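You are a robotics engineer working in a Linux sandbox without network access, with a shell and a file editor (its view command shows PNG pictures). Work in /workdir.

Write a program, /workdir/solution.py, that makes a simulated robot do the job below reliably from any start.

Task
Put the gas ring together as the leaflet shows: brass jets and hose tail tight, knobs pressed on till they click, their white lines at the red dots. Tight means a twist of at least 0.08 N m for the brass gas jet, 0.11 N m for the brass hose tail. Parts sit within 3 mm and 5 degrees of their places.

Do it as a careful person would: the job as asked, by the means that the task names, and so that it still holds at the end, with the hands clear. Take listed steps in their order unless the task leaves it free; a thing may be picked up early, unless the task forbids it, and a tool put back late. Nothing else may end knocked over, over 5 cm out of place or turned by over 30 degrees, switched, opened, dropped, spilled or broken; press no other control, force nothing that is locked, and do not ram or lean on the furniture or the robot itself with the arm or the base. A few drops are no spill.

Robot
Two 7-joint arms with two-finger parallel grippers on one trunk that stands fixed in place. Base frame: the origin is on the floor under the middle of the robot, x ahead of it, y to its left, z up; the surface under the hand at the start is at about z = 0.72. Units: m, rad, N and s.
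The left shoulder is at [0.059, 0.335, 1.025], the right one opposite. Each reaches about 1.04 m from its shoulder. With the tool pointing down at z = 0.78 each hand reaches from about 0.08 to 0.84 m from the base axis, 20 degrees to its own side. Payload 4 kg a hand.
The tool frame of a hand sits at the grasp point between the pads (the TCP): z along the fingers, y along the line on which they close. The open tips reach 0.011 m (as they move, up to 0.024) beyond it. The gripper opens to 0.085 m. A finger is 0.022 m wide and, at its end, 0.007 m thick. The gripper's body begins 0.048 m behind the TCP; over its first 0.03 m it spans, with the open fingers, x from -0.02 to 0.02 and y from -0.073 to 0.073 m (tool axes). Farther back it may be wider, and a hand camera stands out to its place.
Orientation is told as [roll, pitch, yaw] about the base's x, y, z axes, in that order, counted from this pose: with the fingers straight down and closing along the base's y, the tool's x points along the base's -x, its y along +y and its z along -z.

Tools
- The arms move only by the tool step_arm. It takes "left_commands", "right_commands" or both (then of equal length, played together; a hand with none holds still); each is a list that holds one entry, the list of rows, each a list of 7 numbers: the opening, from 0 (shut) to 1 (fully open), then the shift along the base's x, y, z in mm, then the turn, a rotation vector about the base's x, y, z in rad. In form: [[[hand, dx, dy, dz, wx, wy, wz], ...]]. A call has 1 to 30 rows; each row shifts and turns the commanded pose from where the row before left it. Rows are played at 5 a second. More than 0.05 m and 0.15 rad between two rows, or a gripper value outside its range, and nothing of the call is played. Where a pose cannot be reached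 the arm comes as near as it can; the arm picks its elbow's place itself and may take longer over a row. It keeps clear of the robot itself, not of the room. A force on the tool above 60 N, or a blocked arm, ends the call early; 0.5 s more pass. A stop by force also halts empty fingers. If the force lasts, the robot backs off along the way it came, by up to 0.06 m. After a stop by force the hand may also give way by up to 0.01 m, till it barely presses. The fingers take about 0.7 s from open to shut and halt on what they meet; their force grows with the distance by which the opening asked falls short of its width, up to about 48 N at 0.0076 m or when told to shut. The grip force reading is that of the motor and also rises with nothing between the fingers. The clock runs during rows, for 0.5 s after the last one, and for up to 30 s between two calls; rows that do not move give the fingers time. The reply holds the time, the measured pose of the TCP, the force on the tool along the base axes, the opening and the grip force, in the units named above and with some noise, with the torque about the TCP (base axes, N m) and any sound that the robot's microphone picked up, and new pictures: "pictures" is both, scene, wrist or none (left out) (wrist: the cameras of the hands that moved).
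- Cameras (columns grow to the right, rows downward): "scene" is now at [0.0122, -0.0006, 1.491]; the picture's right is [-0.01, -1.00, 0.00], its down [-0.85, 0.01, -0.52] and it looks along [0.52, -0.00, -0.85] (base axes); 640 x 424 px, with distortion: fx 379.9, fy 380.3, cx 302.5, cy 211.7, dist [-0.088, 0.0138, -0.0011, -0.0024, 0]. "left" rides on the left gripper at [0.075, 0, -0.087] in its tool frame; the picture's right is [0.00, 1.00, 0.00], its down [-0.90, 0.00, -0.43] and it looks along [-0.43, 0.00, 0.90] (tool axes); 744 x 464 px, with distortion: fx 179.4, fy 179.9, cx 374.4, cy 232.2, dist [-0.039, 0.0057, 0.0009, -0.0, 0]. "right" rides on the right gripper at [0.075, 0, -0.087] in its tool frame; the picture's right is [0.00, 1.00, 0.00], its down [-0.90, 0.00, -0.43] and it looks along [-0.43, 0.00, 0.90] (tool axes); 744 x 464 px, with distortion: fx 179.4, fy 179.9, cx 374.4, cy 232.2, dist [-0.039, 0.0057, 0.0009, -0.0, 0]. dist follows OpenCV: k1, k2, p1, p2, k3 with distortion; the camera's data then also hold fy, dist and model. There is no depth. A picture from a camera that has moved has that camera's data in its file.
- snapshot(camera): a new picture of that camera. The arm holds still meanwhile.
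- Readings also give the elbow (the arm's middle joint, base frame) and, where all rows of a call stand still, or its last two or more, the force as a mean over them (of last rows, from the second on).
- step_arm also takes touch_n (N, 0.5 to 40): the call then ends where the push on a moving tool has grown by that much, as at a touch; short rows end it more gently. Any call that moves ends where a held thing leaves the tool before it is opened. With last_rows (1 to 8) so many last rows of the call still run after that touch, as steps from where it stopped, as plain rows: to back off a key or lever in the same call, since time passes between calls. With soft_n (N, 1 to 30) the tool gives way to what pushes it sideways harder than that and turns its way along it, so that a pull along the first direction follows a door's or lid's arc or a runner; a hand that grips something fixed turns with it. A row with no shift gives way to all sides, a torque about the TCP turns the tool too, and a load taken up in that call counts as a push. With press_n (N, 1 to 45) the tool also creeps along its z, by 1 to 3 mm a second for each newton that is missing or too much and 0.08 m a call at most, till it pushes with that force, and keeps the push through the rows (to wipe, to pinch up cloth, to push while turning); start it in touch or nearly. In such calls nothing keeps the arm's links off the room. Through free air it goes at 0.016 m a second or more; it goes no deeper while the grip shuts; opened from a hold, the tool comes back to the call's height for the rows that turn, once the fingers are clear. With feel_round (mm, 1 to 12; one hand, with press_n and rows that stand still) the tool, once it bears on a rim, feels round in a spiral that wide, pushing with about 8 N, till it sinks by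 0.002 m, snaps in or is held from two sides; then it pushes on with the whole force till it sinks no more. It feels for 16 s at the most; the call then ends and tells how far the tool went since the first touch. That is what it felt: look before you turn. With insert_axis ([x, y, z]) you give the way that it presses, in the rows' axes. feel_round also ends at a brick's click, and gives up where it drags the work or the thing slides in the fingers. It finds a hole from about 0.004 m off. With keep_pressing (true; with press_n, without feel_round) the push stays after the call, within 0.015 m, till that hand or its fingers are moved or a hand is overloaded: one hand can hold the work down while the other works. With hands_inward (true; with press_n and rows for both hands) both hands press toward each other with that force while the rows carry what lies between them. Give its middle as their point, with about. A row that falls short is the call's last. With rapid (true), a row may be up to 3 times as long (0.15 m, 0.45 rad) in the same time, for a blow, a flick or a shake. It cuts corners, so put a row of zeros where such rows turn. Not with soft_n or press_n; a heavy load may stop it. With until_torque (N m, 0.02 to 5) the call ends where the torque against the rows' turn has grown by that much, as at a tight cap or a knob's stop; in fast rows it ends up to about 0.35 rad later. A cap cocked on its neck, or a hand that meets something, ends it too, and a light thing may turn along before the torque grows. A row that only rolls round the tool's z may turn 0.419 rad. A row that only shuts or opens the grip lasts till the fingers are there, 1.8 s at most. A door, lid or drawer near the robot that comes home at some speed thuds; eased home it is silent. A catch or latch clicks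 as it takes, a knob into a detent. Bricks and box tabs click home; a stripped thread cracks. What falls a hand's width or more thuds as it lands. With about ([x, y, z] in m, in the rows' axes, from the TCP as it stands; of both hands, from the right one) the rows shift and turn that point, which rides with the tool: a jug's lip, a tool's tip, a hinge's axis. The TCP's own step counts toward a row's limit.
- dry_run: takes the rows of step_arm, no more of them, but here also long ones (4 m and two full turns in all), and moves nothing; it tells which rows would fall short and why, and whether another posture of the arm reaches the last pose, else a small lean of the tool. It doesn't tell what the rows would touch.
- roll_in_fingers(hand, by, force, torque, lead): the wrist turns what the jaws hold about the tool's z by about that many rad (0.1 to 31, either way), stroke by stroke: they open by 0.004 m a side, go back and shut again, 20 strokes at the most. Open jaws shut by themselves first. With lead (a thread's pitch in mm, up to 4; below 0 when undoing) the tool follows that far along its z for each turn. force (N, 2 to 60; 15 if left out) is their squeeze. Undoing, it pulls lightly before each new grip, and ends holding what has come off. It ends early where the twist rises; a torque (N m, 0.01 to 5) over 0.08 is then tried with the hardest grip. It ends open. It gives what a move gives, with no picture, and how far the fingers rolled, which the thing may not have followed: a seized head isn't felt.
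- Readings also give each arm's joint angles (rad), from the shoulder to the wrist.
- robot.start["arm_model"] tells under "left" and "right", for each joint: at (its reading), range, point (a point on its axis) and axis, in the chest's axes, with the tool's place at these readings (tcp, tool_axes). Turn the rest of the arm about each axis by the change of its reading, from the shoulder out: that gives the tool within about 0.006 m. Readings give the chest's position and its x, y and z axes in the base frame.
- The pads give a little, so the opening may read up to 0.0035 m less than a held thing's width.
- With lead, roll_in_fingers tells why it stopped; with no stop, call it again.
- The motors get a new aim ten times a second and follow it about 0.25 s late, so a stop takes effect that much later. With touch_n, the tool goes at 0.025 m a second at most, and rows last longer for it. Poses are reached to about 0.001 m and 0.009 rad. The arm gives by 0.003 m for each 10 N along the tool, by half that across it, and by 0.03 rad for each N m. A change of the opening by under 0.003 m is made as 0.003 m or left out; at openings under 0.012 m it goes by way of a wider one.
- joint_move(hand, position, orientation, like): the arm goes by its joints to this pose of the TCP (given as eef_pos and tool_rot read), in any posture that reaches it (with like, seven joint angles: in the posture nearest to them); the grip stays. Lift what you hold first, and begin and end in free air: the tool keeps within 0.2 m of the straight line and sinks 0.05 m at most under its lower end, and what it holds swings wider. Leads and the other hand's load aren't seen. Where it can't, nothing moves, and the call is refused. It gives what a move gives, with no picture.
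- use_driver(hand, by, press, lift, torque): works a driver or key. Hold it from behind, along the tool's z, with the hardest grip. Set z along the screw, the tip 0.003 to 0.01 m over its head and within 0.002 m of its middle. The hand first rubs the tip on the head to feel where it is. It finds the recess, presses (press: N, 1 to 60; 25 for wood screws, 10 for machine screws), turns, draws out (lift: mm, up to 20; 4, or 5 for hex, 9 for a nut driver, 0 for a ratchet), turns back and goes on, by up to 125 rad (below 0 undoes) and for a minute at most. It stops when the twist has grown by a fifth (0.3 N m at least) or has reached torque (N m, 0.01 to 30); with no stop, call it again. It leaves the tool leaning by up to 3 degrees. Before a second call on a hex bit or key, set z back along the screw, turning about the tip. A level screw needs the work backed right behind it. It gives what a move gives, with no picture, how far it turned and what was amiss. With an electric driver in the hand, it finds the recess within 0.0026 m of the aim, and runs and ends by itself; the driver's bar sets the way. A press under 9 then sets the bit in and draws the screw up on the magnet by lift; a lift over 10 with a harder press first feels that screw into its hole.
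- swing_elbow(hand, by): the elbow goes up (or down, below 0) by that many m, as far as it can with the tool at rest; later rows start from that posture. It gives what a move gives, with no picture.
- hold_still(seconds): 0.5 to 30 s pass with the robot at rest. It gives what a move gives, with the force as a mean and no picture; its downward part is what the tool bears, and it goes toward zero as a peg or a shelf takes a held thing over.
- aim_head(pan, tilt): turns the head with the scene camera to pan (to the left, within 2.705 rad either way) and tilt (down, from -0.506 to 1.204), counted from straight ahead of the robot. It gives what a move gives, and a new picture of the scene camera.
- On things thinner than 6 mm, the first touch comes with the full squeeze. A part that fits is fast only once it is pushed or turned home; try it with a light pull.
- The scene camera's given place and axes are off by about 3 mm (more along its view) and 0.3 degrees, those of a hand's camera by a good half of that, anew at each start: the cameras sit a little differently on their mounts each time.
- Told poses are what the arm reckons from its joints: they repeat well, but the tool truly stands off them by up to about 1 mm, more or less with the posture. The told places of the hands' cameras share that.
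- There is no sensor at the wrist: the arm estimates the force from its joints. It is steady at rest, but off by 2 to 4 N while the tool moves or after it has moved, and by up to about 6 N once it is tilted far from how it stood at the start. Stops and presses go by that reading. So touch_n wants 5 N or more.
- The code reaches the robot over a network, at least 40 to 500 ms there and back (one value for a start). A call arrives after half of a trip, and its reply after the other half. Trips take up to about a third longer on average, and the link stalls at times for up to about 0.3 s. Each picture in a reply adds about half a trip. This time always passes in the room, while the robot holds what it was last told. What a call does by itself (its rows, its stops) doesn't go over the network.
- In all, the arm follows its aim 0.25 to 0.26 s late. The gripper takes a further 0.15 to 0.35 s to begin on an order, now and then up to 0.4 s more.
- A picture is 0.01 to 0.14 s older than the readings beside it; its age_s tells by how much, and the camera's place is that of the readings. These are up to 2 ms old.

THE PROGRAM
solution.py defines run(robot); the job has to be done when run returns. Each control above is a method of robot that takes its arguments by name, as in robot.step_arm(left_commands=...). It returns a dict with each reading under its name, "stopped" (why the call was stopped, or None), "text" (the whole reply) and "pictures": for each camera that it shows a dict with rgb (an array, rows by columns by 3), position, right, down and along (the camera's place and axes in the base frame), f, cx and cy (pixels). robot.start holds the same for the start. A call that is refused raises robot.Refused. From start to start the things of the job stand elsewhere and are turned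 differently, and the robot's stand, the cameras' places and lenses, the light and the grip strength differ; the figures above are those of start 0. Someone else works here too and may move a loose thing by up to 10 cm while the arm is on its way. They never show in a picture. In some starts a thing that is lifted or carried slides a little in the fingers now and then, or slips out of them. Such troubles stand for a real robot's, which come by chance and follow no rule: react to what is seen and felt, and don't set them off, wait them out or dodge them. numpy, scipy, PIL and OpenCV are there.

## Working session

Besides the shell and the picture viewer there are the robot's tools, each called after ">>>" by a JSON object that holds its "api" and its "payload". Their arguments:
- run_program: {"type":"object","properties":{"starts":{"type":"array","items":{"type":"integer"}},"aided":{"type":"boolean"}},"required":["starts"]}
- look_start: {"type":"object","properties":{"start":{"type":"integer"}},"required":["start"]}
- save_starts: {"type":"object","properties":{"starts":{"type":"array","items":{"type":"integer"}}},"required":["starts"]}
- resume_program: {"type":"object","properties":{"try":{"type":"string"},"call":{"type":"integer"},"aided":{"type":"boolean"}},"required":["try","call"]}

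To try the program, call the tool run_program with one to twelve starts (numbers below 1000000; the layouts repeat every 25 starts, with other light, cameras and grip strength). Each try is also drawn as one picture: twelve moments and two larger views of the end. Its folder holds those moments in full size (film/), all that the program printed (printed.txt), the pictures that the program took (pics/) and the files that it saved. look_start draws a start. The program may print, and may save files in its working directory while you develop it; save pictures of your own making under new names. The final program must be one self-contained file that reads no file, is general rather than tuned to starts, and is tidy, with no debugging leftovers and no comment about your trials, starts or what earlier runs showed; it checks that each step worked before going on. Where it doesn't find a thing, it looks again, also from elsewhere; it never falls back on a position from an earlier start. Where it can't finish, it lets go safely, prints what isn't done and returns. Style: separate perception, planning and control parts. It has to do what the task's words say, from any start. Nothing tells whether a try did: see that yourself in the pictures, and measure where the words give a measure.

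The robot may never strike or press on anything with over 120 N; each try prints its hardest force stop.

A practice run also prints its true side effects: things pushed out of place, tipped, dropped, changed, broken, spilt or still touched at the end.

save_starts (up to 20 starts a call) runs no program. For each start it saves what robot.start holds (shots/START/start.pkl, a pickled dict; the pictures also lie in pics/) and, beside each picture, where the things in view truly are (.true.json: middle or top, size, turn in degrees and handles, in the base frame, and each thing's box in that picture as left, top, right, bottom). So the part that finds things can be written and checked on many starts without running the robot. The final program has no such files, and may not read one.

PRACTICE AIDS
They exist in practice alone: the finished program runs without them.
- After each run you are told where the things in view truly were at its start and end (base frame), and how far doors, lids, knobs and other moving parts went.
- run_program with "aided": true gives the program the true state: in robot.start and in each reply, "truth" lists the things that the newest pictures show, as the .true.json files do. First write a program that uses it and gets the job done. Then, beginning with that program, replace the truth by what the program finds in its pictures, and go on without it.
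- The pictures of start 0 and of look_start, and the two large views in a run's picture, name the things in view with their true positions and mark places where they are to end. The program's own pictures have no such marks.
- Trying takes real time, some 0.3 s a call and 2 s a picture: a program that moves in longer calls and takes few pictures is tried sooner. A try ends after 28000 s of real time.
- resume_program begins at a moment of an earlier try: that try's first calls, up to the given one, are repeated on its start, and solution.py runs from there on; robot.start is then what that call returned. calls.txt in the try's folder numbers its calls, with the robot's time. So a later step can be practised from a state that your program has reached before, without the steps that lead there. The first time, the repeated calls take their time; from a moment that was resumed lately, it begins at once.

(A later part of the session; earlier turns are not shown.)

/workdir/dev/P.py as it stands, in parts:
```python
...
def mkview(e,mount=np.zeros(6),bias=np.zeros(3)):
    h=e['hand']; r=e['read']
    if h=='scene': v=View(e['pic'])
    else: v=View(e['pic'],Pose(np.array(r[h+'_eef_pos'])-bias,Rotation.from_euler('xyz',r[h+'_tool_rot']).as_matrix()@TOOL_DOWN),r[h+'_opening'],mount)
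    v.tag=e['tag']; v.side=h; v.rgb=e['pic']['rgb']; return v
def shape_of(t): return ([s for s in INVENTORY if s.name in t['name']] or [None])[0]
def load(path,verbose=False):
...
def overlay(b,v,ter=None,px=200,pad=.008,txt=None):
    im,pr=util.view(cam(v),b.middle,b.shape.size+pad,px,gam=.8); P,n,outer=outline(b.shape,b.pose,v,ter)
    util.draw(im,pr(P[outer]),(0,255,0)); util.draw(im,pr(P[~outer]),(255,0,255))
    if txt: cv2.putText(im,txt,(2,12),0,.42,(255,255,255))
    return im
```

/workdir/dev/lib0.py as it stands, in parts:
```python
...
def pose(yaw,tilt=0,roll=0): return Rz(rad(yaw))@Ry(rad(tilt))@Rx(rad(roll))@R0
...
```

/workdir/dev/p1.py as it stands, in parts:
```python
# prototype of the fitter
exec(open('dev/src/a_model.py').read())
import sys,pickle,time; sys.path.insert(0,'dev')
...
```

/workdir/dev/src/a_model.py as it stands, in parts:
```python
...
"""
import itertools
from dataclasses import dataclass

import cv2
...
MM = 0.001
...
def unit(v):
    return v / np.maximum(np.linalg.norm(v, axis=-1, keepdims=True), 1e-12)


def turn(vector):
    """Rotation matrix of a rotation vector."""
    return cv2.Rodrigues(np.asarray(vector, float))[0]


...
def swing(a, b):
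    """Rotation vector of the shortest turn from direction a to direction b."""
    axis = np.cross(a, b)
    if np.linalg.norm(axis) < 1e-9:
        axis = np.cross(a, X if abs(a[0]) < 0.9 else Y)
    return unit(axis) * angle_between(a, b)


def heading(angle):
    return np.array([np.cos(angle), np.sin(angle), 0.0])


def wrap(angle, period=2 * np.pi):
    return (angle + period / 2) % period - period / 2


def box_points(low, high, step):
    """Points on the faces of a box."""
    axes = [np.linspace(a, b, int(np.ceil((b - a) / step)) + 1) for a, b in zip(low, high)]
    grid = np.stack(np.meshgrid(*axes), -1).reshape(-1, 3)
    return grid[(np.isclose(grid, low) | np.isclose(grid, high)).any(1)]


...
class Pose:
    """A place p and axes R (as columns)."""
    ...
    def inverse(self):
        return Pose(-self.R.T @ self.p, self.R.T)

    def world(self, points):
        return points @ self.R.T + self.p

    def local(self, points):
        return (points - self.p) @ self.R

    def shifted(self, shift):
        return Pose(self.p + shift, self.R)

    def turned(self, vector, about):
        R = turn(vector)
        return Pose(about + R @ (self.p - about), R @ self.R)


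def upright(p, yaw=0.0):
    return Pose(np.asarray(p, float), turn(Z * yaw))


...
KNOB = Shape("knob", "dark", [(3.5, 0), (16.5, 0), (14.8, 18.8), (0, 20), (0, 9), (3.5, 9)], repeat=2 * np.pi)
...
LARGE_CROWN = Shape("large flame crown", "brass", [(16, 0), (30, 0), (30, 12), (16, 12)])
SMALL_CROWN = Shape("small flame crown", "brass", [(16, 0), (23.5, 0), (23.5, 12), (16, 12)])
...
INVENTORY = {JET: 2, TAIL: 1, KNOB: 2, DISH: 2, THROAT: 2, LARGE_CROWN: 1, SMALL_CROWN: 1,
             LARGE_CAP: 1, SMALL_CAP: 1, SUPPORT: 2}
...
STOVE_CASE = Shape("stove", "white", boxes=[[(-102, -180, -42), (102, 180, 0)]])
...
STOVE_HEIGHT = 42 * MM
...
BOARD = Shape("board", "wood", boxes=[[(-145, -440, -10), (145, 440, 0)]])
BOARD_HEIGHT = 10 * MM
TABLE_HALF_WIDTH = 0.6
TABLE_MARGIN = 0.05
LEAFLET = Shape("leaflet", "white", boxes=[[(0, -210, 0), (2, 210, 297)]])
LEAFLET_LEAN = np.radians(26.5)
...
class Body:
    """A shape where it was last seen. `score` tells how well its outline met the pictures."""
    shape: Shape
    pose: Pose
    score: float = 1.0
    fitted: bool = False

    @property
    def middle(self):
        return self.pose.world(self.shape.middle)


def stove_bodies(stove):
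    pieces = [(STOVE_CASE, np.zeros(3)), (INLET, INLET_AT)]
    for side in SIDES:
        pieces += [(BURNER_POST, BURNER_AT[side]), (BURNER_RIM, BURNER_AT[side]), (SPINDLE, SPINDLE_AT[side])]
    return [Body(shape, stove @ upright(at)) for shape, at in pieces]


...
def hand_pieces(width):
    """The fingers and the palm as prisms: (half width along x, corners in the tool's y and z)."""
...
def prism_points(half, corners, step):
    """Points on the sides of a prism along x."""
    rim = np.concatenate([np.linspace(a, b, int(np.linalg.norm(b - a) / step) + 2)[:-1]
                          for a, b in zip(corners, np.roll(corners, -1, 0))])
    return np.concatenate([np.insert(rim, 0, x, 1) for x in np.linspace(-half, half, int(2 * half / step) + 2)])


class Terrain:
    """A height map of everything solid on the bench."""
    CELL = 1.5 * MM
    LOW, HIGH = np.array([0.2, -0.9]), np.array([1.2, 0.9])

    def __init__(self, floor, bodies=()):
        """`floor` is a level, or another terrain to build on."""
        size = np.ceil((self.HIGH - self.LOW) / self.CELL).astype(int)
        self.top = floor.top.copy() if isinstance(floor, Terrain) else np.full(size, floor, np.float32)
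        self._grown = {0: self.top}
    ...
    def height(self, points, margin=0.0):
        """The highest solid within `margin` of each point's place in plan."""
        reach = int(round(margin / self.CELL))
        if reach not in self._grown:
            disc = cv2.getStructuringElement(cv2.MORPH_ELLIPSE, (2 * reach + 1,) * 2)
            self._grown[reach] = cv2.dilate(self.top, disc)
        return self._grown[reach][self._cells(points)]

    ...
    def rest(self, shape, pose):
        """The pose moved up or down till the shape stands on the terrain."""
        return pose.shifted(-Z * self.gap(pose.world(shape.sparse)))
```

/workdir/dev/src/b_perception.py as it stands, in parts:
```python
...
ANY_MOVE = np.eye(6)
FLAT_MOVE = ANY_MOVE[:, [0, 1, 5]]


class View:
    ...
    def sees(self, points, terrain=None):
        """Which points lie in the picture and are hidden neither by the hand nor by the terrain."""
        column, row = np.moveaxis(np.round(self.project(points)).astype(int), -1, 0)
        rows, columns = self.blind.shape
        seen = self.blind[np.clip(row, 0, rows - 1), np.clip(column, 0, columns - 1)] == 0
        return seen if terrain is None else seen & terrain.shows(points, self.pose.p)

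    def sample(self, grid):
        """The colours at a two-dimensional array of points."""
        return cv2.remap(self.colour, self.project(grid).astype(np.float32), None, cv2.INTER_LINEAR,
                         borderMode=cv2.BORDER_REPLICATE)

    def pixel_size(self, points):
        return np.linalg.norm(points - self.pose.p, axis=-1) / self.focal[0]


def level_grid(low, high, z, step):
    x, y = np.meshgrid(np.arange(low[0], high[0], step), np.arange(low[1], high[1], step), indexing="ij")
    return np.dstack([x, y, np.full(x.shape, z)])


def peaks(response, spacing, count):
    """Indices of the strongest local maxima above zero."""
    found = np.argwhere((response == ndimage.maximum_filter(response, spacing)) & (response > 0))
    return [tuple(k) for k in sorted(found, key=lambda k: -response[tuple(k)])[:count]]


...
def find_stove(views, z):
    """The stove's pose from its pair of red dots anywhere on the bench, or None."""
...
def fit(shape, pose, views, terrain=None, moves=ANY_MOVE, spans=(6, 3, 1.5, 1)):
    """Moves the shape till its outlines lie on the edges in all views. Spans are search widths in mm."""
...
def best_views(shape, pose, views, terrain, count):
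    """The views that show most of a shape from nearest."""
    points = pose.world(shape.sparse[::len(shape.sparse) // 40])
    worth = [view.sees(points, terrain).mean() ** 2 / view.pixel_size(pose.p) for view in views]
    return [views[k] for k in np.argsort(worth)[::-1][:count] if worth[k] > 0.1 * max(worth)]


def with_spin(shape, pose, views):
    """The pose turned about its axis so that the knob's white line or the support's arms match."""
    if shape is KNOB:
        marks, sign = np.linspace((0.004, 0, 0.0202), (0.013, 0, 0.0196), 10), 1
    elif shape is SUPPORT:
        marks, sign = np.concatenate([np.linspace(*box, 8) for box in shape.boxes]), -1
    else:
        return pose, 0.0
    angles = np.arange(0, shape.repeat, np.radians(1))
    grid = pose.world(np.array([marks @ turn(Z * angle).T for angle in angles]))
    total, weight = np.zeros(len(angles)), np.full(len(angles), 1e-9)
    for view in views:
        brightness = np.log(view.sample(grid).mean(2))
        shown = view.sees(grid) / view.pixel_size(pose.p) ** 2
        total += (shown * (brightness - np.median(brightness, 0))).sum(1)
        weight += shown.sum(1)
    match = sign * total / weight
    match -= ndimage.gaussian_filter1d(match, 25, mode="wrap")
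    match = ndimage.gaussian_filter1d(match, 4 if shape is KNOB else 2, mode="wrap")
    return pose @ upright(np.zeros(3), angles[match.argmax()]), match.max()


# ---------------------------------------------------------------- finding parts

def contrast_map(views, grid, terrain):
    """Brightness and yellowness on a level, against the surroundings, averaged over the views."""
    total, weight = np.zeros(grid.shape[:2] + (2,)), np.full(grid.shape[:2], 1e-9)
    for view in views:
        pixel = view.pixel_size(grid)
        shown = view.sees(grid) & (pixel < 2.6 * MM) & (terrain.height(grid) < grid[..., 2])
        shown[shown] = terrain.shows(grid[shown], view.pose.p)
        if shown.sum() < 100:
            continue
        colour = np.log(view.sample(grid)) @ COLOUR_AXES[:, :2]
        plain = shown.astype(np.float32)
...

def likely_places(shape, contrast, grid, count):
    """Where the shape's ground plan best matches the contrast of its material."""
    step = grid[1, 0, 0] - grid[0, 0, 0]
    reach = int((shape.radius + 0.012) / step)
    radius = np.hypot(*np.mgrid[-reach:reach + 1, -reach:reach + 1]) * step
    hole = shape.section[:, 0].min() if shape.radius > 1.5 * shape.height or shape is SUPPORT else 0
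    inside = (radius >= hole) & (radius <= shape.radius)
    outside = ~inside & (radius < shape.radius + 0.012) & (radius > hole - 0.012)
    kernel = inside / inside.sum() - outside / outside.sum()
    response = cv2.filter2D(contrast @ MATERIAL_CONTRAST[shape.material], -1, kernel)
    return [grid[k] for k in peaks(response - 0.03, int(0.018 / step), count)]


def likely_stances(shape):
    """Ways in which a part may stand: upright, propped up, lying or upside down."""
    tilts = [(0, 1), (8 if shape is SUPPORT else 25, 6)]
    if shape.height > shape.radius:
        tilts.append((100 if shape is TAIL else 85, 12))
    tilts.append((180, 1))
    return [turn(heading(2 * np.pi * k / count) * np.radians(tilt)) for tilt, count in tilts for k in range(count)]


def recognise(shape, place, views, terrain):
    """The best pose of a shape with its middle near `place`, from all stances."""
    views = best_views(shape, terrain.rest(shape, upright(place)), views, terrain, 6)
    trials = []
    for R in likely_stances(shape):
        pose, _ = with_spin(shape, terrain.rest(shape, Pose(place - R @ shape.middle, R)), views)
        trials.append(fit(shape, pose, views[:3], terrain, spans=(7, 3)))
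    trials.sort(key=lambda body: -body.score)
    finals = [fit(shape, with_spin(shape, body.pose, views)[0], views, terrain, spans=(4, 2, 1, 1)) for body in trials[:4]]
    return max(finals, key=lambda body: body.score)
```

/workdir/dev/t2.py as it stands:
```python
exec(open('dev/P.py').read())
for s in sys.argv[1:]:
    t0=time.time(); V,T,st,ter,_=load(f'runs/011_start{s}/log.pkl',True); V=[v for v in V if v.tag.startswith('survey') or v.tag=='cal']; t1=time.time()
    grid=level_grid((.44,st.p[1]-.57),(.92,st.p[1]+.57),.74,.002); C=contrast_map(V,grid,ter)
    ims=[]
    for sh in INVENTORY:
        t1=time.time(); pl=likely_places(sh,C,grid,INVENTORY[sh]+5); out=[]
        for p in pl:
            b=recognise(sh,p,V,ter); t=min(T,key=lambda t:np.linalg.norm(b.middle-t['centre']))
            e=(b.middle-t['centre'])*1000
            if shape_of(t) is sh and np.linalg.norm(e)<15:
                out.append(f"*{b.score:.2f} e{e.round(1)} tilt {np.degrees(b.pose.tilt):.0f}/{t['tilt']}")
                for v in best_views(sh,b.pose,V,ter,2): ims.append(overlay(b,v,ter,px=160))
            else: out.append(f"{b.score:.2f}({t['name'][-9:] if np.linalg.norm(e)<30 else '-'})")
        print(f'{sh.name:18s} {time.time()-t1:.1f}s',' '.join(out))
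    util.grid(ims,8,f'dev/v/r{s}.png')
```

```bash
cd /workdir
cat > dev/t3.py <<'E'
exec(open('dev/P.py').read())
st=pickle.load(open('shots/0/start.pkl','rb')); print(st.keys()); m=st['arm_model']; print(m.keys()); 
for k,v in m['left'].items(): print(k,np.array(v) if k!='range' else v)
L=pickle.load(open('runs/011_start17/log.pkl','rb'))
for e in L:
    h=e['hand']
    if h=='scene': continue
    r=e['read']; sg=SIDES[h]; R=Rotation.from_euler('xyz',r[h+'_tool_rot']).as_matrix()@TOOL_DOWN; W=np.array(r[h+'_eef_pos'])-.3095*R[:,2]; S=np.array([.06,.33*sg,1.025]); u=unit(W-S); up=unit(Z-u*u[2]); out=sg*np.cross(up,u); E=np.array(r[h+'_elbow'])-S
    print(h,e['tag'],r[h+'_eef_pos'],round(np.degrees(r[h+'_tool_rot'][2])),'swivel %.2f'%np.arctan2(E@out,E@up),r[h+'_joint angles'])
for s in range(28):
    st=pickle.load(open(f'shots/{s}/start.pkl','rb')); out=[]
    V={h:mkview(dict(hand=h,read=st,pic=st['pictures'][h],tag='')) for h in ('left','right','scene')}
    for vs in (['left','right'],['scene']):
        p=find_stove([V[h] for h in vs],.772); out.append(None if p is None else (p.p[:2]*1000).round().tolist()+[round(np.degrees(p.yaw))])
    print(s,out)
E
python dev/t3.py
```

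```text
dict_keys(['stopped', 'text', 'clock', 'left_eef_pos', 'left_tool_rot', 'left_contact_force', 'left_torque', 'left_opening', 'left_finger_force', 'left_joint angles', 'left_elbow', 'right_eef_pos', 'right_tool_rot', 'right_contact_force', 'right_torque', 'right_opening', 'right_finger_force', 'right_joint angles', 'right_elbow', 'chest position', 'chest axes', 'head pan, tilt', 'pictures', 'arm_model'])
dict_keys(['left', 'right'])
at [-0.26  0.58 -0.91  1.49  0.47  1.31  2.45]
range [[-3.05433, 3.05433], [-2.19911, 2.19911], [-3.05433, 3.05433], [0.03491, 2.53073], [-3.05433, 3.05433], [-2.04204, 2.04204], [-3.05433, 3.05433]]
point [[ 0.06  0.33 -0.13]
 [ 0.06  0.34  0.  ]
 [ 0.17  0.37  0.18]
 [ 0.28  0.4   0.35]
 [ 0.43  0.26  0.3 ]
 [ 0.51  0.2   0.27]
 [ 0.51  0.2   0.11]]
axis [[ 0.    0.   -1.  ]
 [-0.26  0.97  0.  ]
 [ 0.53  0.14  0.84]
 [ 0.48  0.76 -0.43]
 [ 0.74 -0.62 -0.26]
 [ 0.64  0.77  0.  ]
 [-0.    0.   -1.  ]]
slides [False False False False False False False]
tcp [ 0.51  0.2  -0.03]
tool_axes [[-1. -0.  0.]
 [-0.  1.  0.]
 [-0.  0. -1.]]
left start [0.4199, 0.1876, 1.0834] 0 swivel 0.18 [-0.07, 0.223, -0.564, 1.522, 0.12, 1.429, 2.642]
right start [0.4936, -0.2283, 1.0196] 0 swivel 0.57 [-0.407, 0.545, -1.037, 1.491, 0.471, 1.374, 2.482]
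left survey0 [0.5579, 0.4435, 0.8705] 20 swivel 0.23 [-0.421, 0.675, -0.323, 1.529, 0.244, 0.976, 2.819]
left survey0 [0.5576, 0.2837, 0.8707] 20 swivel 0.22 [-0.099, 0.653, -0.309, 1.571, 0.232, 0.955, 2.508]
left survey0 [0.5578, 0.1235, 0.8701] 20 swivel 0.24 [0.213, 0.731, -0.318, 1.415, 0.248, 1.033, 2.211]
left survey1 [0.6952, 0.1315, 0.8725] 20 swivel 0.26 [0.169, 0.894, -0.293, 1.079, 0.269, 1.031, 2.337]
left survey1 [0.6937, 0.2854, 0.8733] 20 swivel 0.25 [-0.084, 0.82, -0.295, 1.232, 0.264, 0.949, 2.557]
left survey1 [0.6934, 0.4388, 0.8737] 20 swivel 0.27 [-0.328, 0.838, -0.318, 1.199, 0.291, 0.967, 2.78]
left survey2 [0.7863, 0.4345, 0.87] 21 swivel 0.26 [-0.283, 0.901, -0.291, 1.159, 0.354, 0.686, 2.716]
left survey2 [0.7864, 0.2873, 0.8687] 22 swivel 0.23 [-0.073, 0.883, -0.26, 1.196, 0.312, 0.656, 2.536]
left survey2 [0.7889, 0.1406, 0.8686] 23 swivel 0.24 [0.136, 0.944, -0.262, 1.063, 0.305, 0.73, 2.358]
left cal [0.6048, 0.0598, 0.8664] 19 swivel -0.07 [0.754, 0.738, 0.134, 1.508, 0.522, 0.733, 1.768]
left cal [0.6464, 0.078, 0.8505] 20 swivel 0.20 [0.326, 0.967, -0.197, 0.96, 0.173, 1.229, 2.295]
left cal [0.608, 0.0967, 0.8505] 110 swivel -0.09 [0.476, 0.848, 0.159, 1.197, -0.136, 1.107, 0.915]
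left cal [0.5905, 0.0582, 0.8505] -160 swivel -0.39 [0.726, 0.887, 0.532, 1.208, -0.445, 1.161, -0.529]
left cal [0.6285, 0.0398, 0.8508] -70 swivel -0.72 [0.798, 1.056, 0.867, 0.991, -0.744, 1.367, -2.009]
left cal [0.5613, 0.0866, 0.8511] -158 swivel 0.03 [0.325, 0.588, -0.016, 1.904, -0.773, 0.286, 0.024]
right survey0 [0.5578, -0.3572, 0.8702] -20 swivel 0.57 [-0.513, 0.777, -0.792, 1.559, 0.604, 1.072, 2.353]
right survey0 [0.5577, -0.197, 0.8707] -20 swivel 0.56 [-0.168, 0.798, -0.764, 1.494, 0.588, 1.096, 2.068]
right survey0 [0.558, -0.037, 0.8705] -20 swivel 0.59 [0.19, 0.906, -0.719, 1.23, 0.583, 1.213, 1.874]
right survey1 [0.6961, -0.0482, 0.8725] -21 swivel 0.63 [0.169, 1.042, -0.689, 0.904, 0.644, 1.189, 2.07]
right survey1 [0.694, -0.2027, 0.8729] -20 swivel 0.62 [-0.131, 0.944, -0.733, 1.162, 0.677, 1.086, 2.192]
right survey1 [0.6935, -0.3564, 0.8737] -21 swivel 0.61 [-0.387, 0.92, -0.738, 1.22, 0.679, 1.063, 2.409]
right survey2 [0.7863, -0.3557, 0.8699] -22 swivel 0.58 [-0.346, 0.967, -0.675, 1.185, 0.801, 0.778, 2.337]
right survey2 [0.7875, -0.2088, 0.8679] -23 swivel 0.58 [-0.127, 0.988, -0.661, 1.131, 0.775, 0.796, 2.173]
right survey2 [0.7918, -0.0601, 0.8671] -23 swivel 0.64 [0.108, 1.093, -0.688, 0.892, 0.757, 0.908, 2.087]
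right cal [0.6028, 0.0691, 0.8664] -21 swivel 0.36 [0.628, 0.913, -0.408, 1.215, 0.925, 1.031, 1.447]
right cal [0.6429, 0.0542, 0.8508] -20 swivel 0.64 [0.403, 1.143, -0.646, 0.7, 0.602, 1.351, 1.983]
right cal [0.6099, 0.0401, 0.8505] -110 swivel 0.39 [0.456, 1.061, -0.405, 0.803, 0.358, 1.33, 0.471]
right cal [0.591, 0.0784, 0.851] 160 swivel 0.12 [0.623, 1.049, -0.089, 0.764, 0.075, 1.328, -1.037]
right cal [0.6249, 0.0932, 0.8511] 70 swivel -0.11 [0.693, 1.096, 0.173, 0.663, -0.154, 1.319, -2.503]
right cal [0.5673, 0.0438, 0.851] 158 swivel 0.27 [0.318, 0.74, -0.358, 1.642, 0.129, 0.34, -0.997]
0 [[692.0, 44.0, 0], None]
1 [[693.0, 42.0, 0], None]
2 [[691.0, 43.0, 0], None]
3 [None, None]
4 [[695.0, -56.0, 0], None]
5 [[693.0, 42.0, 0], None]
6 [[693.0, 41.0, 0], None]
7 [[691.0, 92.0, 0], None]
8 [[689.0, 40.0, 0], None]
9 [[691.0, 38.0, 0], None]
10 [[691.0, 94.0, 0], None]
11 [[692.0, 43.0, 0], None]
12 [None, None]
13 [[690.0, 92.0, 0], None]
14 [[690.0, -9.0, 0], None]
15 [[689.0, 43.0, 0], None]
16 [None, None]
17 [[693.0, 40.0, 0], None]
18 [[692.0, 140.0, 0], None]
19 [[689.0, 40.0, 1], None]
20 [[692.0, 41.0, 0], None]
21 [[690.0, 45.0, 0], None]
22 [None, None]
23 [[691.0, -63.0, 0], None]
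24 [[692.0, -57.0, 0], None]
25 [[694.0, 43.0, 0], None]
26 [None, None]
27 [[693.0, 43.0, 0], None]
```

```bash
cd /workdir && cat > dev/t4.py <<'E'
exec(open('dev/P.py').read())
ims=[]
for s in sys.argv[1:]:
    V,T,st,ter,_=load(f'runs/011_start{s}/log.pkl'); V=[v for v in V if v.tag.startswith('survey')]
    ter0=Terrain(.72,stove_bodies(st))
    for d,yaw in (((0,0),0),((.008,.008),.01),((-.008,-.008),-.01)):
        b=fit(BOARD,st@upright([-.038+d[0],d[1],-STOVE_HEIGHT],yaw),V,ter0,FLAT_MOVE,spans=(12,6,3,2)); print(s,st.local(b.pose.p)*1000,round(np.degrees(b.pose.yaw),2),round(b.score,2))
    grid=level_grid((.40,st.p[1]-.65),(1.1,st.p[1]+.65),.72,.002); tot=0; w=1e-9
    for v in V:
        sh=v.sees(grid,ter)/(v.pixel_size(grid)/MM)**4; c=np.log(v.sample(grid))@COLOUR_AXES[:,:2]; tot=tot+sh[...,None]*c; w=w+sh
    C=tot/w[...,None]; C-=np.median(C[w>1e-3],0)
    ims.append(np.clip(128+np.dstack([-C[...,1],C[...,0],C[...,1]])*100,0,255).astype(np.uint8)[::-1,::-1])
util.grid(ims,2,'dev/v/a.png')
E
python dev/t4.py 0 4 17 19
```

```text
0 [-37.47  -0.33 -42.  ] 0.06 0.49
0 [-37.47  -0.32 -42.  ] 0.06 0.49
0 [-37.47  -0.33 -42.  ] 0.06 0.49
4 [-37.77  -0.08 -42.  ] 0.03 0.56
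4 [-37.76  -0.08 -42.  ] 0.03 0.56
4 [-37.77  -0.08 -42.  ] 0.03 0.56
17 [-37.54   0.17 -42.  ] -0.0 0.5
17 [-37.53   0.21 -42.  ] -0.01 0.5
17 [-37.53   0.16 -42.  ] -0.01 0.51
19 [-38.11  -0.39 -42.  ] 0.05 0.47
19 [-38.11  -0.42 -42.  ] 0.05 0.47
19 [-38.11  -0.38 -42.  ] 0.05 0.47
```

View /workdir/dev/v/a.png

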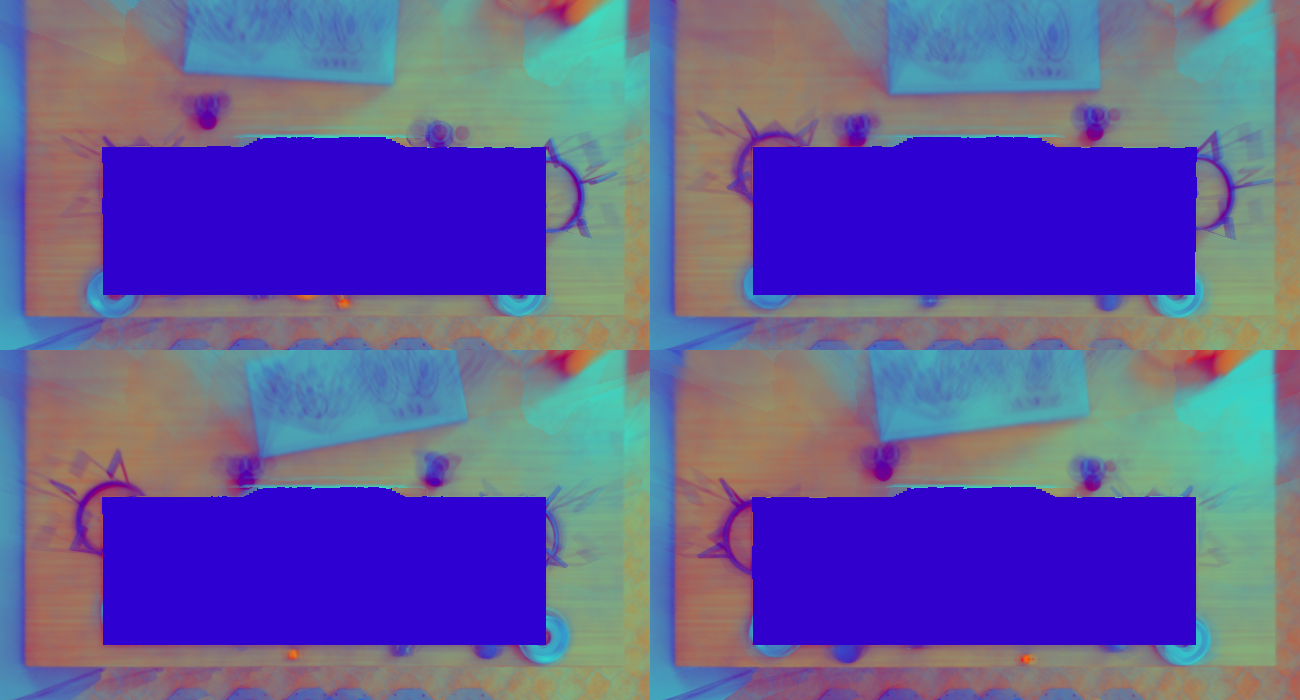

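```bash
cd /workdir && cut -c1-260 runs/009_start2/printed.txt | head -90; ls runs/009_start2 runs/009_start2/pics | head -60
```

```text
    burner drip ring [0.568, 0.418, 0.737] yaw -90.0 tilt 0 [0.73, 0.745]
at t 230.6 p [0.5091, 0.4192, 0.7598] r [-0.66, -0.002, 1.573] F [3.4, -0.5, 0.0] T [0.07, 0.44, -0.11] o 0.017 0.2 J4/7 2.431 1.557 
   grip 0.0059 40.5
shut t 232.0 p [0.5091, 0.419, 0.7597] r [-0.66, -0.002, 1.571] F [3.7, -0.6, 0.0] T [0.1, 0.43, -0.12] o 0.0059 40.5 J4/7 2.431 1.557 
    burner drip ring [0.568, 0.418, 0.738] yaw -89.0 tilt 1 [0.73, 0.746]
    burner drip ring [0.567, 0.418, 0.837] yaw -89.0 tilt 1 [0.829, 0.845]
[-0.0589 -0.0002  0.0229]
    burner drip ring [0.717, 0.141, 0.841] yaw -114.0 tilt 0 [0.833, 0.849]
    burner drip ring [0.717, 0.139, 0.787] yaw -114.0 tilt 0 [0.779, 0.794]
[0.6635 0.1648 0.8073] [1.1, 0.0, -1.7]
[0.6634 0.1648 0.8063] [0.9, -0.1, -1.6]
[0.6636 0.1647 0.8048] [1.1, -0.3, -2.4]
[0.6635 0.1644 0.8031] [1.5, 0.4, -1.9]
[0.6636 0.1644 0.802 ] [1.5, 0.4, -1.8]
[0.6641 0.1648 0.802 ] [0.8, 0.1, 1.3]
[0.664  0.1648 0.8019] [1.5, -0.4, 2.2]
    burner drip ring [0.717, 0.139, 0.78] yaw -115.0 tilt 0 [0.772, 0.787]
open t 252.9 p [0.6644, 0.1652, 0.8039] r [-0.665, -0.007, 1.129] F [1.8, -1.3, 1.9] T [-0.01, 0.07, -0.03] o 0.0155 0.1 J4/7 1.881 1.506 
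    burner drip ring [0.717, 0.139, 0.779] yaw -115.0 tilt 0 [0.772, 0.787]
    burner drip ring [0.717, 0.139, 0.779] yaw -115.0 tilt 0 [0.772, 0.787]
    burner throat [0.791, 0.281, 0.749] yaw 66.0 tilt 0 [0.73, 0.768]
   grip 0.0455 41.9
    burner throat [0.791, 0.281, 0.749] yaw 66.0 tilt 0 [0.73, 0.768]
    burner throat [0.792, 0.282, 0.843] yaw 66.0 tilt 0 [0.824, 0.862]
    burner throat [0.716, 0.139, 0.818] yaw 66.0 tilt 0 [0.799, 0.837]
lowered t 293.8 p [0.7157, 0.1395, 0.8129] r [0.002, -0.213, 0.173] F [1.7, 1.9, 5.6] T [0.07, 0.32, -0.03] o 0.0455 41.8 J4/7 1.072 2.244 
    burner throat [0.716, 0.14, 0.795] yaw 66.0 tilt 0 [0.776, 0.814]
feel t 311.4 p [0.7174, 0.1392, 0.8122] r [0.007, -0.202, 0.119] F [-7.8, 8.7, 8.6] T [0.0, 0.2, 0.14] o 0.0451 41.6 J4/7 1.051 2.313 ['the left tool went since the first touch: [0.0015, -0.0002, -0.0006]']
    burner throat [0.718, 0.139, 0.795] yaw 61.0 tilt 1 [0.776, 0.814]
    burner throat [0.718, 0.139, 0.795] yaw 61.0 tilt 0 [0.776, 0.814]
go err [ 0.   1.6 -0.3] [-0.008 -0.008 -0.001] t 321.0 p [0.675, 0.2846, 0.8597] r [-0.009, -0.007, 0.086] F [1.3, 0.8, -0.4] T [-0.06, 0.13, 0.02] o 0.0625 0.1 J4/7 1.075 2.646 
    small flame crown [0.675, 0.283, 0.736] yaw -90.0 tilt 0 [0.73, 0.742]
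   grip 0.0466 41.7
    small flame crown [0.675, 0.283, 0.736] yaw -90.0 tilt 0 [0.73, 0.742]
    small flame crown [0.675, 0.283, 0.842] yaw -90.0 tilt 0 [0.836, 0.848]
    small flame crown [0.717, 0.14, 0.832] yaw -90.0 tilt 0 [0.826, 0.838]
lowered t 349.0 p [0.7171, 0.14, 0.8334] r [-0.009, -0.009, 0.086] F [-1.4, 1.8, 6.9] T [-0.03, 0.16, -0.13] o 0.0466 41.7 J4/7 0.689 2.559 
    small flame crown [0.717, 0.14, 0.815] yaw -90.0 tilt 0 [0.809, 0.821]
    small flame crown [0.717, 0.14, 0.815] yaw -90.0 tilt 0 [0.809, 0.821]
    large burner cap [0.576, 0.289, 0.737] yaw -3.0 tilt 0 [0.73, 0.745]
   grip 0.0573 41.9
    large burner cap [0.576, 0.289, 0.738] yaw -3.0 tilt 0 [0.73, 0.745]
    large burner cap [0.575, 0.289, 0.864] yaw -3.0 tilt 0 [0.856, 0.872]
    large burner cap [0.716, 0.139, 0.843] yaw -3.0 tilt 0 [0.835, 0.851]
lowered t 387.2 p [0.7167, 0.1399, 0.839] r [-0.005, -0.009, 0.087] F [-0.2, 1.4, 6.2] T [0.06, 0.24, -0.08] o 0.0573 41.7 J4/7 0.682 2.562 
    large burner cap [0.716, 0.14, 0.823] yaw -3.0 tilt 0 [0.815, 0.83]
    large burner cap [0.716, 0.14, 0.822] yaw -3.0 tilt 0 [0.815, 0.83]
    round pan support [0.748, 0.427, 0.763] yaw 64.0 tilt 0 [0.73, 0.796]
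   grip 0.0059 40.3
    round pan support [0.748, 0.426, 0.763] yaw 64.0 tilt 0 [0.73, 0.796]
    round pan support [0.748, 0.426, 0.883] yaw 64.0 tilt 1 [0.849, 0.916]
    round pan support [0.718, 0.141, 0.883] yaw 90.0 tilt 0 [0.849, 0.916]
    round pan support [0.718, 0.14, 0.82] yaw 90.0 tilt 1 [0.786, 0.854]
low t 419.5 p [0.6809, 0.1029, 0.8443] r [-0.009, -0.009, 0.785] F [2.5, -0.6, 3.9] T [0.18, 0.25, 0.03] o 0.0059 40.6 J4/7 0.843 1.799 
    round pan support [0.718, 0.14, 0.805] yaw 90.0 tilt 0 [0.772, 0.838]
    round pan support [0.717, 0.14, 0.805] yaw 90.0 tilt 0 [0.772, 0.838]
go err [3.2 3.4 9. ] [ 0.004 -0.014 -0.001] t 433.3 p [0.6832, 0.0434, 0.849] r [0.003, -0.014, 0.086] F [4.9, 6.2, 9.6] T [0.21, 0.29, -0.2] o 0.0855 0.3 J4/7 0.649 2.426 
runs/009_start2:
calls.txt
film
film.png
pics
printed.txt
solution.py

runs/009_start2/pics:
160_left.json
160_left.png
162_left.json
162_left.png
167_left.json
167_left.png
170_left.json
170_left.png
173_left.json
173_left.png
177_left.json
177_left.png
185_left.json
185_left.png
187_left.json
187_left.png
189_left.json
189_left.png
195_left.json
195_left.png
200_left.json
200_left.png
204_left.json
204_left.png
209_left.json
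209_left.png
225_left.json
225_left.png
228_left.json
228_left.png
232_left.json
232_left.png
235_left.json
235_left.png
242_left.json
242_left.png
244_left.json
244_left.png
249_left.json
249_left.png
262_left.json
262_left.png
266_left.json
266_left.png
269_left.json
269_left.png
275_left.json
275_left.png
277_left.json
277_left.png
281_left.json
```

```bash
cd /workdir && python - <<'E'
import re
a=open('dev/src/a_model.py').read()
a=a.replace('''import itertools
from dataclasses import dataclass
''','''import functools
import itertools
from dataclasses import dataclass, field
''')
a=a.replace('''BOARD_HEIGHT = 10 * MM
TABLE_HALF_WIDTH = 0.6
TABLE_MARGIN = 0.05
''','''BOARD_AT = np.array([-38 * MM, 0, -STOVE_HEIGHT])
BOARD_HEIGHT = 10 * MM
TABLE_HALF_WIDTH = 0.6
TABLE_FRONT_MARGIN = 0.06
''')
a=a.replace('''    """A shape where it was last seen. `score` tells how well its outline met the pictures."""
    shape: Shape
    pose: Pose
    score: float = 1.0
    fitted: bool = False
''','''    """A shape where it was last seen, how well its outline met the views, and those views."""
    shape: Shape
    pose: Pose
    score: float = 1.0
    views: list = field(default_factory=list)
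''')
a=a.replace('''            disc = cv2.getStructuringElement(cv2.MORPH_ELLIPSE, (2 * reach + 1,) * 2)
            self._grown[reach] = cv2.dilate(self.top, disc)
''','''            self._grown[reach] = cv2.dilate(self.top, np.ones((2 * reach + 1,) * 2, np.uint8))
''')
a=a.replace('''class Terrain:
''','''@functools.cache
def hand_points(millimetres):
    """Points on the fingers, and on the rest of the hand with its camera, at this opening."""
    pieces = hand_pieces(millimetres * MM)
    rest = [prism_points(*piece, 0.012) for piece in pieces[2:]]
    rest.append(box_points((0.04, -0.025, -0.12), (0.1, 0.025, -0.075), 0.013))
    for radius, z in ((0.04, -0.078), (0.04, -0.095), (0.046, -0.11), (0.046, -0.13), (0.046, -0.15), (0.046, -0.18)):
        rest.append([radius * heading(angle) + z * Z for angle in np.radians(np.arange(0, 360, 20))])
    return np.concatenate([prism_points(*piece, 0.0045) for piece in pieces[:2]]), np.concatenate(rest)


class Terrain:
''')
a+='''

class Bench:
    """What is known of the work place: the stove, the board, the leaflet and the parts."""

    def __init__(self, stove):
        self.stove = stove
        self.board = stove @ upright(BOARD_AT)
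        self.leaflet = None
        self.loose, self.fitted = [], []
        self._ground = (None, None)

    @property
    def table_z(self):
        return self.board.p[2] - BOARD_HEIGHT

    @property
    def wall_y(self):
        """The wall stands at the table's left end."""
        return self.board.p[1] + TABLE_HALF_WIDTH

    def terrain(self, without=None):
        """The height map of the bench with all parts but one."""
        layout = (self.stove, self.board, self.leaflet)
        if self._ground[0] != layout:
            bodies = stove_bodies(self.stove) + [Body(BOARD, self.board)]
            bodies += [Body(LEAFLET, self.leaflet)] if self.leaflet else []
            self._ground = (layout, Terrain(self.table_z, bodies))
        return Terrain(self._ground[1], [body for body in self.loose + self.fitted if body is not without])

    def move_stove(self, stove):
        """Takes the stove's new pose; what is fitted to it goes along."""
        for body in self.fitted:
            body.pose, body.views = stove @ self.stove.inverse() @ body.pose, []
        self.stove = stove
'''
open('dev/src/a_model.py','w').write(a)

b=open('dev/src/b_perception.py').read()
i=b.index('def recognise(')
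b=b[:i]+'''def footing(body, terrain):
    """1 for a part that rests on the terrain, less where it floats over it or sinks into it."""
    points = body.pose.world(body.shape.sparse)
    heights = points[:, 2] - terrain.height(points)
    return np.exp(-max(heights.min() - 3 * MM, 0) / 0.01) * (heights > -3 * MM).mean()


def recognise(shape, place, views, terrain):
    """The best pose of a shape with its middle near `place`, from all stances."""
    near = best_views(shape, terrain.rest(shape, upright(place)), views, terrain, 3)
    trials = []
    for spans in [(8, 4), (4, 2)] if shape.height > shape.radius else [(7, 3)]:
        for R in likely_stances(shape):
            pose = with_spin(shape, terrain.rest(shape, Pose(place - R @ shape.middle, R)), near)
            trials.append(fit(shape, pose, near, terrain, spans=spans))
        trials.sort(key=lambda body: -body.score)
        place = trials[0].middle
    finals = [measure(shape, body.pose, views, terrain) for body in trials[:5]]
    for body in finals:
        body.score *= footing(body, terrain)
    return max(finals, key=lambda body: body.score)


def overlap(body, place, radius):
    return np.linalg.norm((body.middle - place)[:2]) < body.shape.radius + radius - 0.008


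def find_parts(shapes, views, terrain, grids):
    """Those of the listed shapes that the views show on the grids, the large ones first."""
    maps = [(contrast_map(views, grid, terrain), grid) for grid in grids]
    found = []
    for shape in sorted(set(shapes), key=lambda shape: -shape.size):
        missing = shapes.count(shape)
        places = sorted((spot for layer in maps for spot in likely_places(shape, *layer)), key=lambda spot: -spot[0])
        places = [place for _, place in places if not any(overlap(body, place, 0.005) for body in found)]
        trials = [recognise(shape, place, views, terrain) for place in places[:missing + 3]]
        for body in sorted(trials, key=lambda body: -body.score):
            if missing and body.score > GOOD_SCORE and not any(overlap(b, body.middle, shape.radius) for b in found):
                found.append(body)
                missing -= 1
        terrain = Terrain(terrain, [body for body in found if body.shape is shape])
    return found


def search_grids(bench, centre, reach):
    """Levels just over the board and over the stove's top, as far as they lie within reach of a place."""
    corner = BOARD.boxes[0, 1]
    bench_box = bench.board.p + [(-corner[0] - TABLE_FRONT_MARGIN, -TABLE_HALF_WIDTH, 0),
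                                 (corner[0] + 0.12, TABLE_HALF_WIDTH, 0)]
    stove_box = bench.stove.p + STOVE_CASE.boxes[0] * (1, 1, 0)
    grids = []
    for low, high in (bench_box, stove_box):
        low, high, z = np.maximum(low, centre - reach), np.minimum(high, centre + reach), low[2] + 0.01
        if min((high - low)[:2]) > 0.03:
            grids.append(level_grid(low, high, z, 2 * MM))
    return grids


def find_board(views, bench):
    terrain = Terrain(bench.table_z, stove_bodies(bench.stove))
    body = fit(BOARD, bench.board, views, terrain, FLAT_MOVE, spans=(12, 6, 3, 2))
    return body.pose if body.score > 0.3 else bench.board


def find_leaflet(views, bench):
    """The leaflet's pose, from where its paper begins on the wood behind the board; or None."""
    step, half_width = 3 * MM, LEAFLET.boxes[0, 1, 1]
    grid = level_grid(bench.board.p + (0.12, -0.5, 0), bench.board.p + (0.45, 0.5, 0), bench.table_z + MM, step)
    paper = -contrast_map(views, grid, bench.terrain())[..., 1]
    offsets = np.dstack(np.mgrid[-55:56, -80:81]) * step
    matches = []
    for yaw in np.radians(np.arange(-30, 31, 1.5)):
        depth, across = np.moveaxis(offsets @ turn(Z * yaw)[:2, :2], -1, 0)
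        outside = np.maximum(-depth, np.abs(across) - half_width)
        kernel = -np.sign(outside) * (np.abs(outside) < 0.015) * (depth < 0.05)
        response = cv2.filter2D(paper, -1, kernel / np.abs(kernel).sum(), borderType=cv2.BORDER_CONSTANT)
        matches.append((response.max(), grid.reshape(-1, 3)[response.argmax()], yaw))
    strength, place, yaw = max(matches, key=lambda match: match[0])
    return upright(place, yaw) @ Pose(np.zeros(3), turn(Y * LEAFLET_LEAN)) if strength > 0.05 else None
'''
b=b.replace('''    else:
        return pose, 0.0
''','''    else:
        return pose
''').replace('''    return pose @ upright(np.zeros(3), angles[match.argmax()]), match.max()
''','''    return pose @ upright(np.zeros(3), angles[match.argmax()])


def measure(shape, pose, all_views, terrain, level=None):
    """Fits a shape finely. It is taken to stand plumb, on the terrain or a level, if that fits as well."""
    views = best_views(shape, pose, all_views, terrain, 6)
    body = fit(shape, with_spin(shape, pose, views), views, terrain, spans=(4, 2, 1, 1))
    if abs(body.pose.z[2]) > np.cos(np.radians(16)):
        plumb = body.pose.turned(swing(body.pose.z, Z * np.sign(body.pose.z[2])), body.middle)
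        plumb = terrain.rest(shape, plumb) if level is None else plumb.shifted(Z * (level - plumb.p[2]))
        flat = fit(shape, plumb, views, terrain, FLAT_MOVE, spans=(3, 1.5, 1))
        if flat.score > body.score - 0.05:
            body = flat
    return Body(shape, with_spin(shape, body.pose, views), body.score, views)
''')
b=b.replace('''def likely_places(shape, contrast, grid, count):
    """Where the shape's ground plan best matches the contrast of its material."""''','''def likely_places(shape, contrast, grid):
    """How well and where the shape's ground plan matches the contrast of its material."""''')
b=b.replace('''    return [grid[k] for k in peaks(response - 0.03, int(0.018 / step), count)]''','''    return [(response[k], grid[k]) for k in peaks(response - 0.03, int(0.018 / step), 25)]''')
b=b.replace('''    tilts.append((180, 1))
''','''    if shape not in (LARGE_CROWN, SMALL_CROWN):
        tilts.append((180, 1))
''')
b=b.replace('''FLAT_MOVE = ANY_MOVE[:, [0, 1, 5]]
''','''FLAT_MOVE = ANY_MOVE[:, [0, 1, 5]]
GOOD_SCORE = 0.47
''')
open('dev/src/b_perception.py','w').write(b)
E
cat > dev/t2.py <<'E'
exec(open('dev/P.py').read())
for s in sys.argv[1:]:
    V,T,st,ter,_=load(f'runs/011_start{s}/log.pkl'); V=[v for v in V if v.tag.startswith('survey') or v.tag=='cal']; t1=time.time()
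    B=Bench(st); B.board=find_board(V,B); B.leaflet=find_leaflet(V,B); print('board',B.board.p*1000,'leaflet',B.leaflet and (B.leaflet.p*1000,np.degrees(B.leaflet.yaw)),'%.1fs'%(time.time()-t1))
    t1=time.time(); F=find_parts([s for s,n in INVENTORY.items() for _ in range(n)],V,B.terrain(),search_grids(B,st.p,1)); print(len(F),'%.1fs'%(time.time()-t1))
    for b in F:
        t=min(T,key=lambda t:np.linalg.norm(b.middle-t['centre'])); e=(b.middle-t['centre'])*1000
        print(f"  {b.shape.name:18s}{'' if shape_of(t) is b.shape else 'WRONG'} {b.score:.2f} e{e.round(1)} tilt {np.degrees(b.pose.tilt):.0f}/{t['tilt']}", 'spin %.0f'%np.degrees(wrap(b.pose.yaw-np.radians(t['yaw']+(180 if b.shape is KNOB else 45)),b.shape.repeat)) if b.shape.repeat else '')
E
python dev/t2.py 0 4 17 19
```

```text
board [655.55  42.83 730.22] leaflet (array([937.55, 115.83, 721.22]), np.float64(-3.0000000000000004)) 0.5s
15 21.0s
  pan support        0.69 e[ 0.2  0.  -0.6] tilt 8/8 spin -1
  pan support        0.65 e[-0.1 -0.2  0.2] tilt 0/0 spin -0
  drip ring          0.61 e[-0.   0.1  0.7] tilt 0/0 
  drip ring          0.60 e[ 0.2 -0.1  0.7] tilt 0/0 
  large flame crown  0.58 e[-0.   0.4  0.2] tilt 0/0 
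  large burner cap   0.62 e[-0.3  0.2  0.7] tilt 0/0 
  burner throat      0.69 e[-0.5 -0.5  0.2] tilt 0/0 
  burner throat      0.65 e[ 0.2 -0.6  0.2] tilt 0/0 
  small flame crown  0.60 e[-0.2 -0.2  0.2] tilt 0/0 
  small burner cap   0.63 e[0.3 0.2 0.7] tilt 0/0 
  hose tail          0.64 e[-0.2  0.7 -0.3] tilt 79/78 
  knob               0.73 e[0.  0.3 0.2] tilt 0/0 spin -0
  knob               0.64 e[-0.3  0.3  0.2] tilt 0/0 spin 1
  gas jet            0.75 e[-0.   0.4  0.2] tilt 0/0 
  gas jet            0.71 e[0.1 0.4 0.2] tilt 0/0 
board [655.38 -56.52 729.88] leaflet (array([913.38, -94.52, 720.88]), np.float64(0.0)) 0.4s
15 20.2s
  pan support        0.70 e[-0.1  0.6 -0.3] tilt 8/8 spin 0
  pan support        0.64 e[-0.3  0.8 -0.1] tilt 0/0 spin 1
  drip ring          0.61 e[-0.1 -0.4  0.4] tilt 0/0 
  drip ring          0.60 e[-0.3  1.1  0.4] tilt 0/0 
  large flame crown  0.66 e[-0.1  0.3 -0.1] tilt 0/0 
  large burner cap   0.66 e[-0.3  0.8  0.4] tilt 0/0 
  burner throat      0.64 e[-0.5  0.7 -0.1] tilt 0/0 
  burner throat      0.60 e[-0.4  0.4 -0.1] tilt 0/0 
  small flame crown  0.67 e[-0.2  0.8 -0.1] tilt 0/0 
  small burner cap   0.67 e[-0.9 -0.1 -0.2] tilt 25/26 
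  hose tail          0.66 e[-0.1  0.2 -0.9] tilt 104/105 
  knob               0.72 e[-0.   0.5 -0.1] tilt 0/0 spin -1
  knob               0.66 e[ 0.2  0.3 -0.5] tilt 26/27 spin -3
  gas jet            0.73 e[-0.   0.5 -0.1] tilt 0/0 
  gas jet            0.71 e[-0.   0.6 -0.1] tilt 0/0 
board [655.5   43.16 730.12] leaflet (array([916.5 , -36.84, 721.12]), np.float64(10.500000000000002)) 0.5s
14 22.1s
  pan support        0.66 e[ 0.3 -0.  -0.3] tilt 6/6 spin -0
  pan support        0.64 e[-0.5  1.   0.1] tilt 0/0 spin -0
  drip ring          0.63 e[0.1 0.1 0.6] tilt 0/0 
  drip ring          0.58 e[-0.3  0.4  0.4] tilt 13/13 
  large flame crown  0.64 e[-0.1  0.8  0.1] tilt 0/0 
  large burner cap   0.65 e[0.  0.1 0.6] tilt 0/0 
  burner throat      0.67 e[-0.3 -0.4  0.2] tilt 81/80 
  burner throat      0.64 e[-0.  -0.2  0.1] tilt 0/0 
  small flame crown  0.64 e[0.3 0.1 0.1] tilt 0/0 
  small burner cap   0.60 e[-1.4  0.9  0.8] tilt 32/32 
  knob               0.64 e[0.1 0.3 0.1] tilt 0/0 spin 0
  knob               0.63 e[-0.9  0.7  0.1] tilt 32/32 spin 0
  gas jet            0.73 e[-0.2  0.8  0.1] tilt 0/0 
  gas jet            0.64 e[-0.2 -0.1  0.3] tilt 91/90 
board [655.06  42.67 730.38] leaflet (array([937.06,  22.67, 721.38]), np.float64(7.499999999999999)) 0.5s
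15 21.7s
  pan support        0.66 e[-0.5  0.2  0.4] tilt 0/0 spin 0
  pan support        0.61 e[-0.   0.7  0.4] tilt 0/0 spin 0
  drip ring          0.61 e[-0.3  0.3  0.9] tilt 0/0 
  drip ring          0.61 e[0.  0.6 3.7] tilt 0/0 
  large flame crown  0.64 e[-0.4  0.4  0.4] tilt 0/0 
  large burner cap   0.70 e[-0.1  0.2  0.6] tilt 26/26 
  burner throat      0.62 e[-0.6  0.2  0.4] tilt 0/0 
  burner throat      0.60 e[-1.3  0.6  0.4] tilt 0/0 
  small flame crown  0.63 e[-0.2  0.2  0.4] tilt 0/0 
  small burner cap   0.61 e[-0.1  0.8  6.8] tilt 11/0 
  hose tail          0.69 e[-0.5 -0.1  0.2] tilt 104/105 
  knob               0.70 e[-0.1 -0.5  0.4] tilt 0/0 spin 2
  knob               0.67 e[-0.3  0.   0.4] tilt 0/0 spin 1
  gas jet            0.72 e[-0.2 -0.3  0.4] tilt 180/180 
  gas jet            0.71 e[-0.3 -0.   0.4] tilt 0/0 
```

```bash
cd /workdir && cat > dev/t5.py <<'E'
exec(open('dev/P.py').read())
ims=[]
V,T,st,ter,_=load(f'runs/011_start17/log.pkl'); V=[v for v in V if v.tag.startswith('survey') or v.tag=='cal']; B=Bench(st)
g=search_grids(B,st.p,1)[0]; C=contrast_map(V,g,ter); print([(round(r,2),(p*1000).round()) for r,p in likely_places(TAIL,C,g)[:8]])
b=recognise(TAIL,np.array([.541,.027,.74]),V,ter); print(b.score,b.middle*1000,np.degrees(b.pose.tilt),b.pose.z)
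for v in b.views: ims.append(overlay(b,v,ter))
V,T,st,ter,_=load(f'runs/011_start19/log.pkl'); V=[v for v in V if v.tag.startswith('survey') or v.tag=='cal']
for sh,p in ((SMALL_CAP,[.515,-.234,.7304]),(DISH,[.521,-.369,.7304])):
    vs=best_views(sh,upright(p),V,ter,6); b=fit(sh,upright(p),vs,ter,FLAT_MOVE); f=fit(sh,upright(p),vs,ter); print(b.score,b.pose.p*1000,f.score,f.pose.p*1000,np.degrees(f.pose.tilt),len(vs),[v.tag for v in vs])
    for v in (vs*6)[:6]: ims.append(overlay(b,v,ter))
util.grid(ims,6,'dev/v/a.png')
E
python dev/t5.py
```

```text
[(np.float64(0.67), array([544., -15., 740.])), (np.float64(0.67), array([532.,  33., 740.])), (np.float64(0.48), array([494., 103., 740.])), (np.float64(0.42), array([ 524., -383.,  740.])), (np.float64(0.38), array([572., 425., 740.])), (np.float64(0.34), array([ 692., -205.,  740.])), (np.float64(0.32), array([674., 299., 740.])), (np.float64(0.31), array([668., 263., 740.]))]
0.6851131990110333 [541.38  28.14 738.73] 104.39333691923545 [ 0.85 -0.46 -0.25]
0.5283797339382107 [ 515.02 -235.25  730.4 ] 0.6146939962020336 [ 515.02 -231.82  736.47] 10.735049199431597 6 ['survey0', 'survey0', 'survey1', 'survey0', 'cal', 'cal']
0.53172423859799 [ 520.94 -369.44  730.4 ] 0.610549438186103 [ 520.99 -368.4   733.19] 0.389346531367952 6 ['survey0', 'survey0', 'survey1', 'survey0', 'cal', 'survey1']
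```

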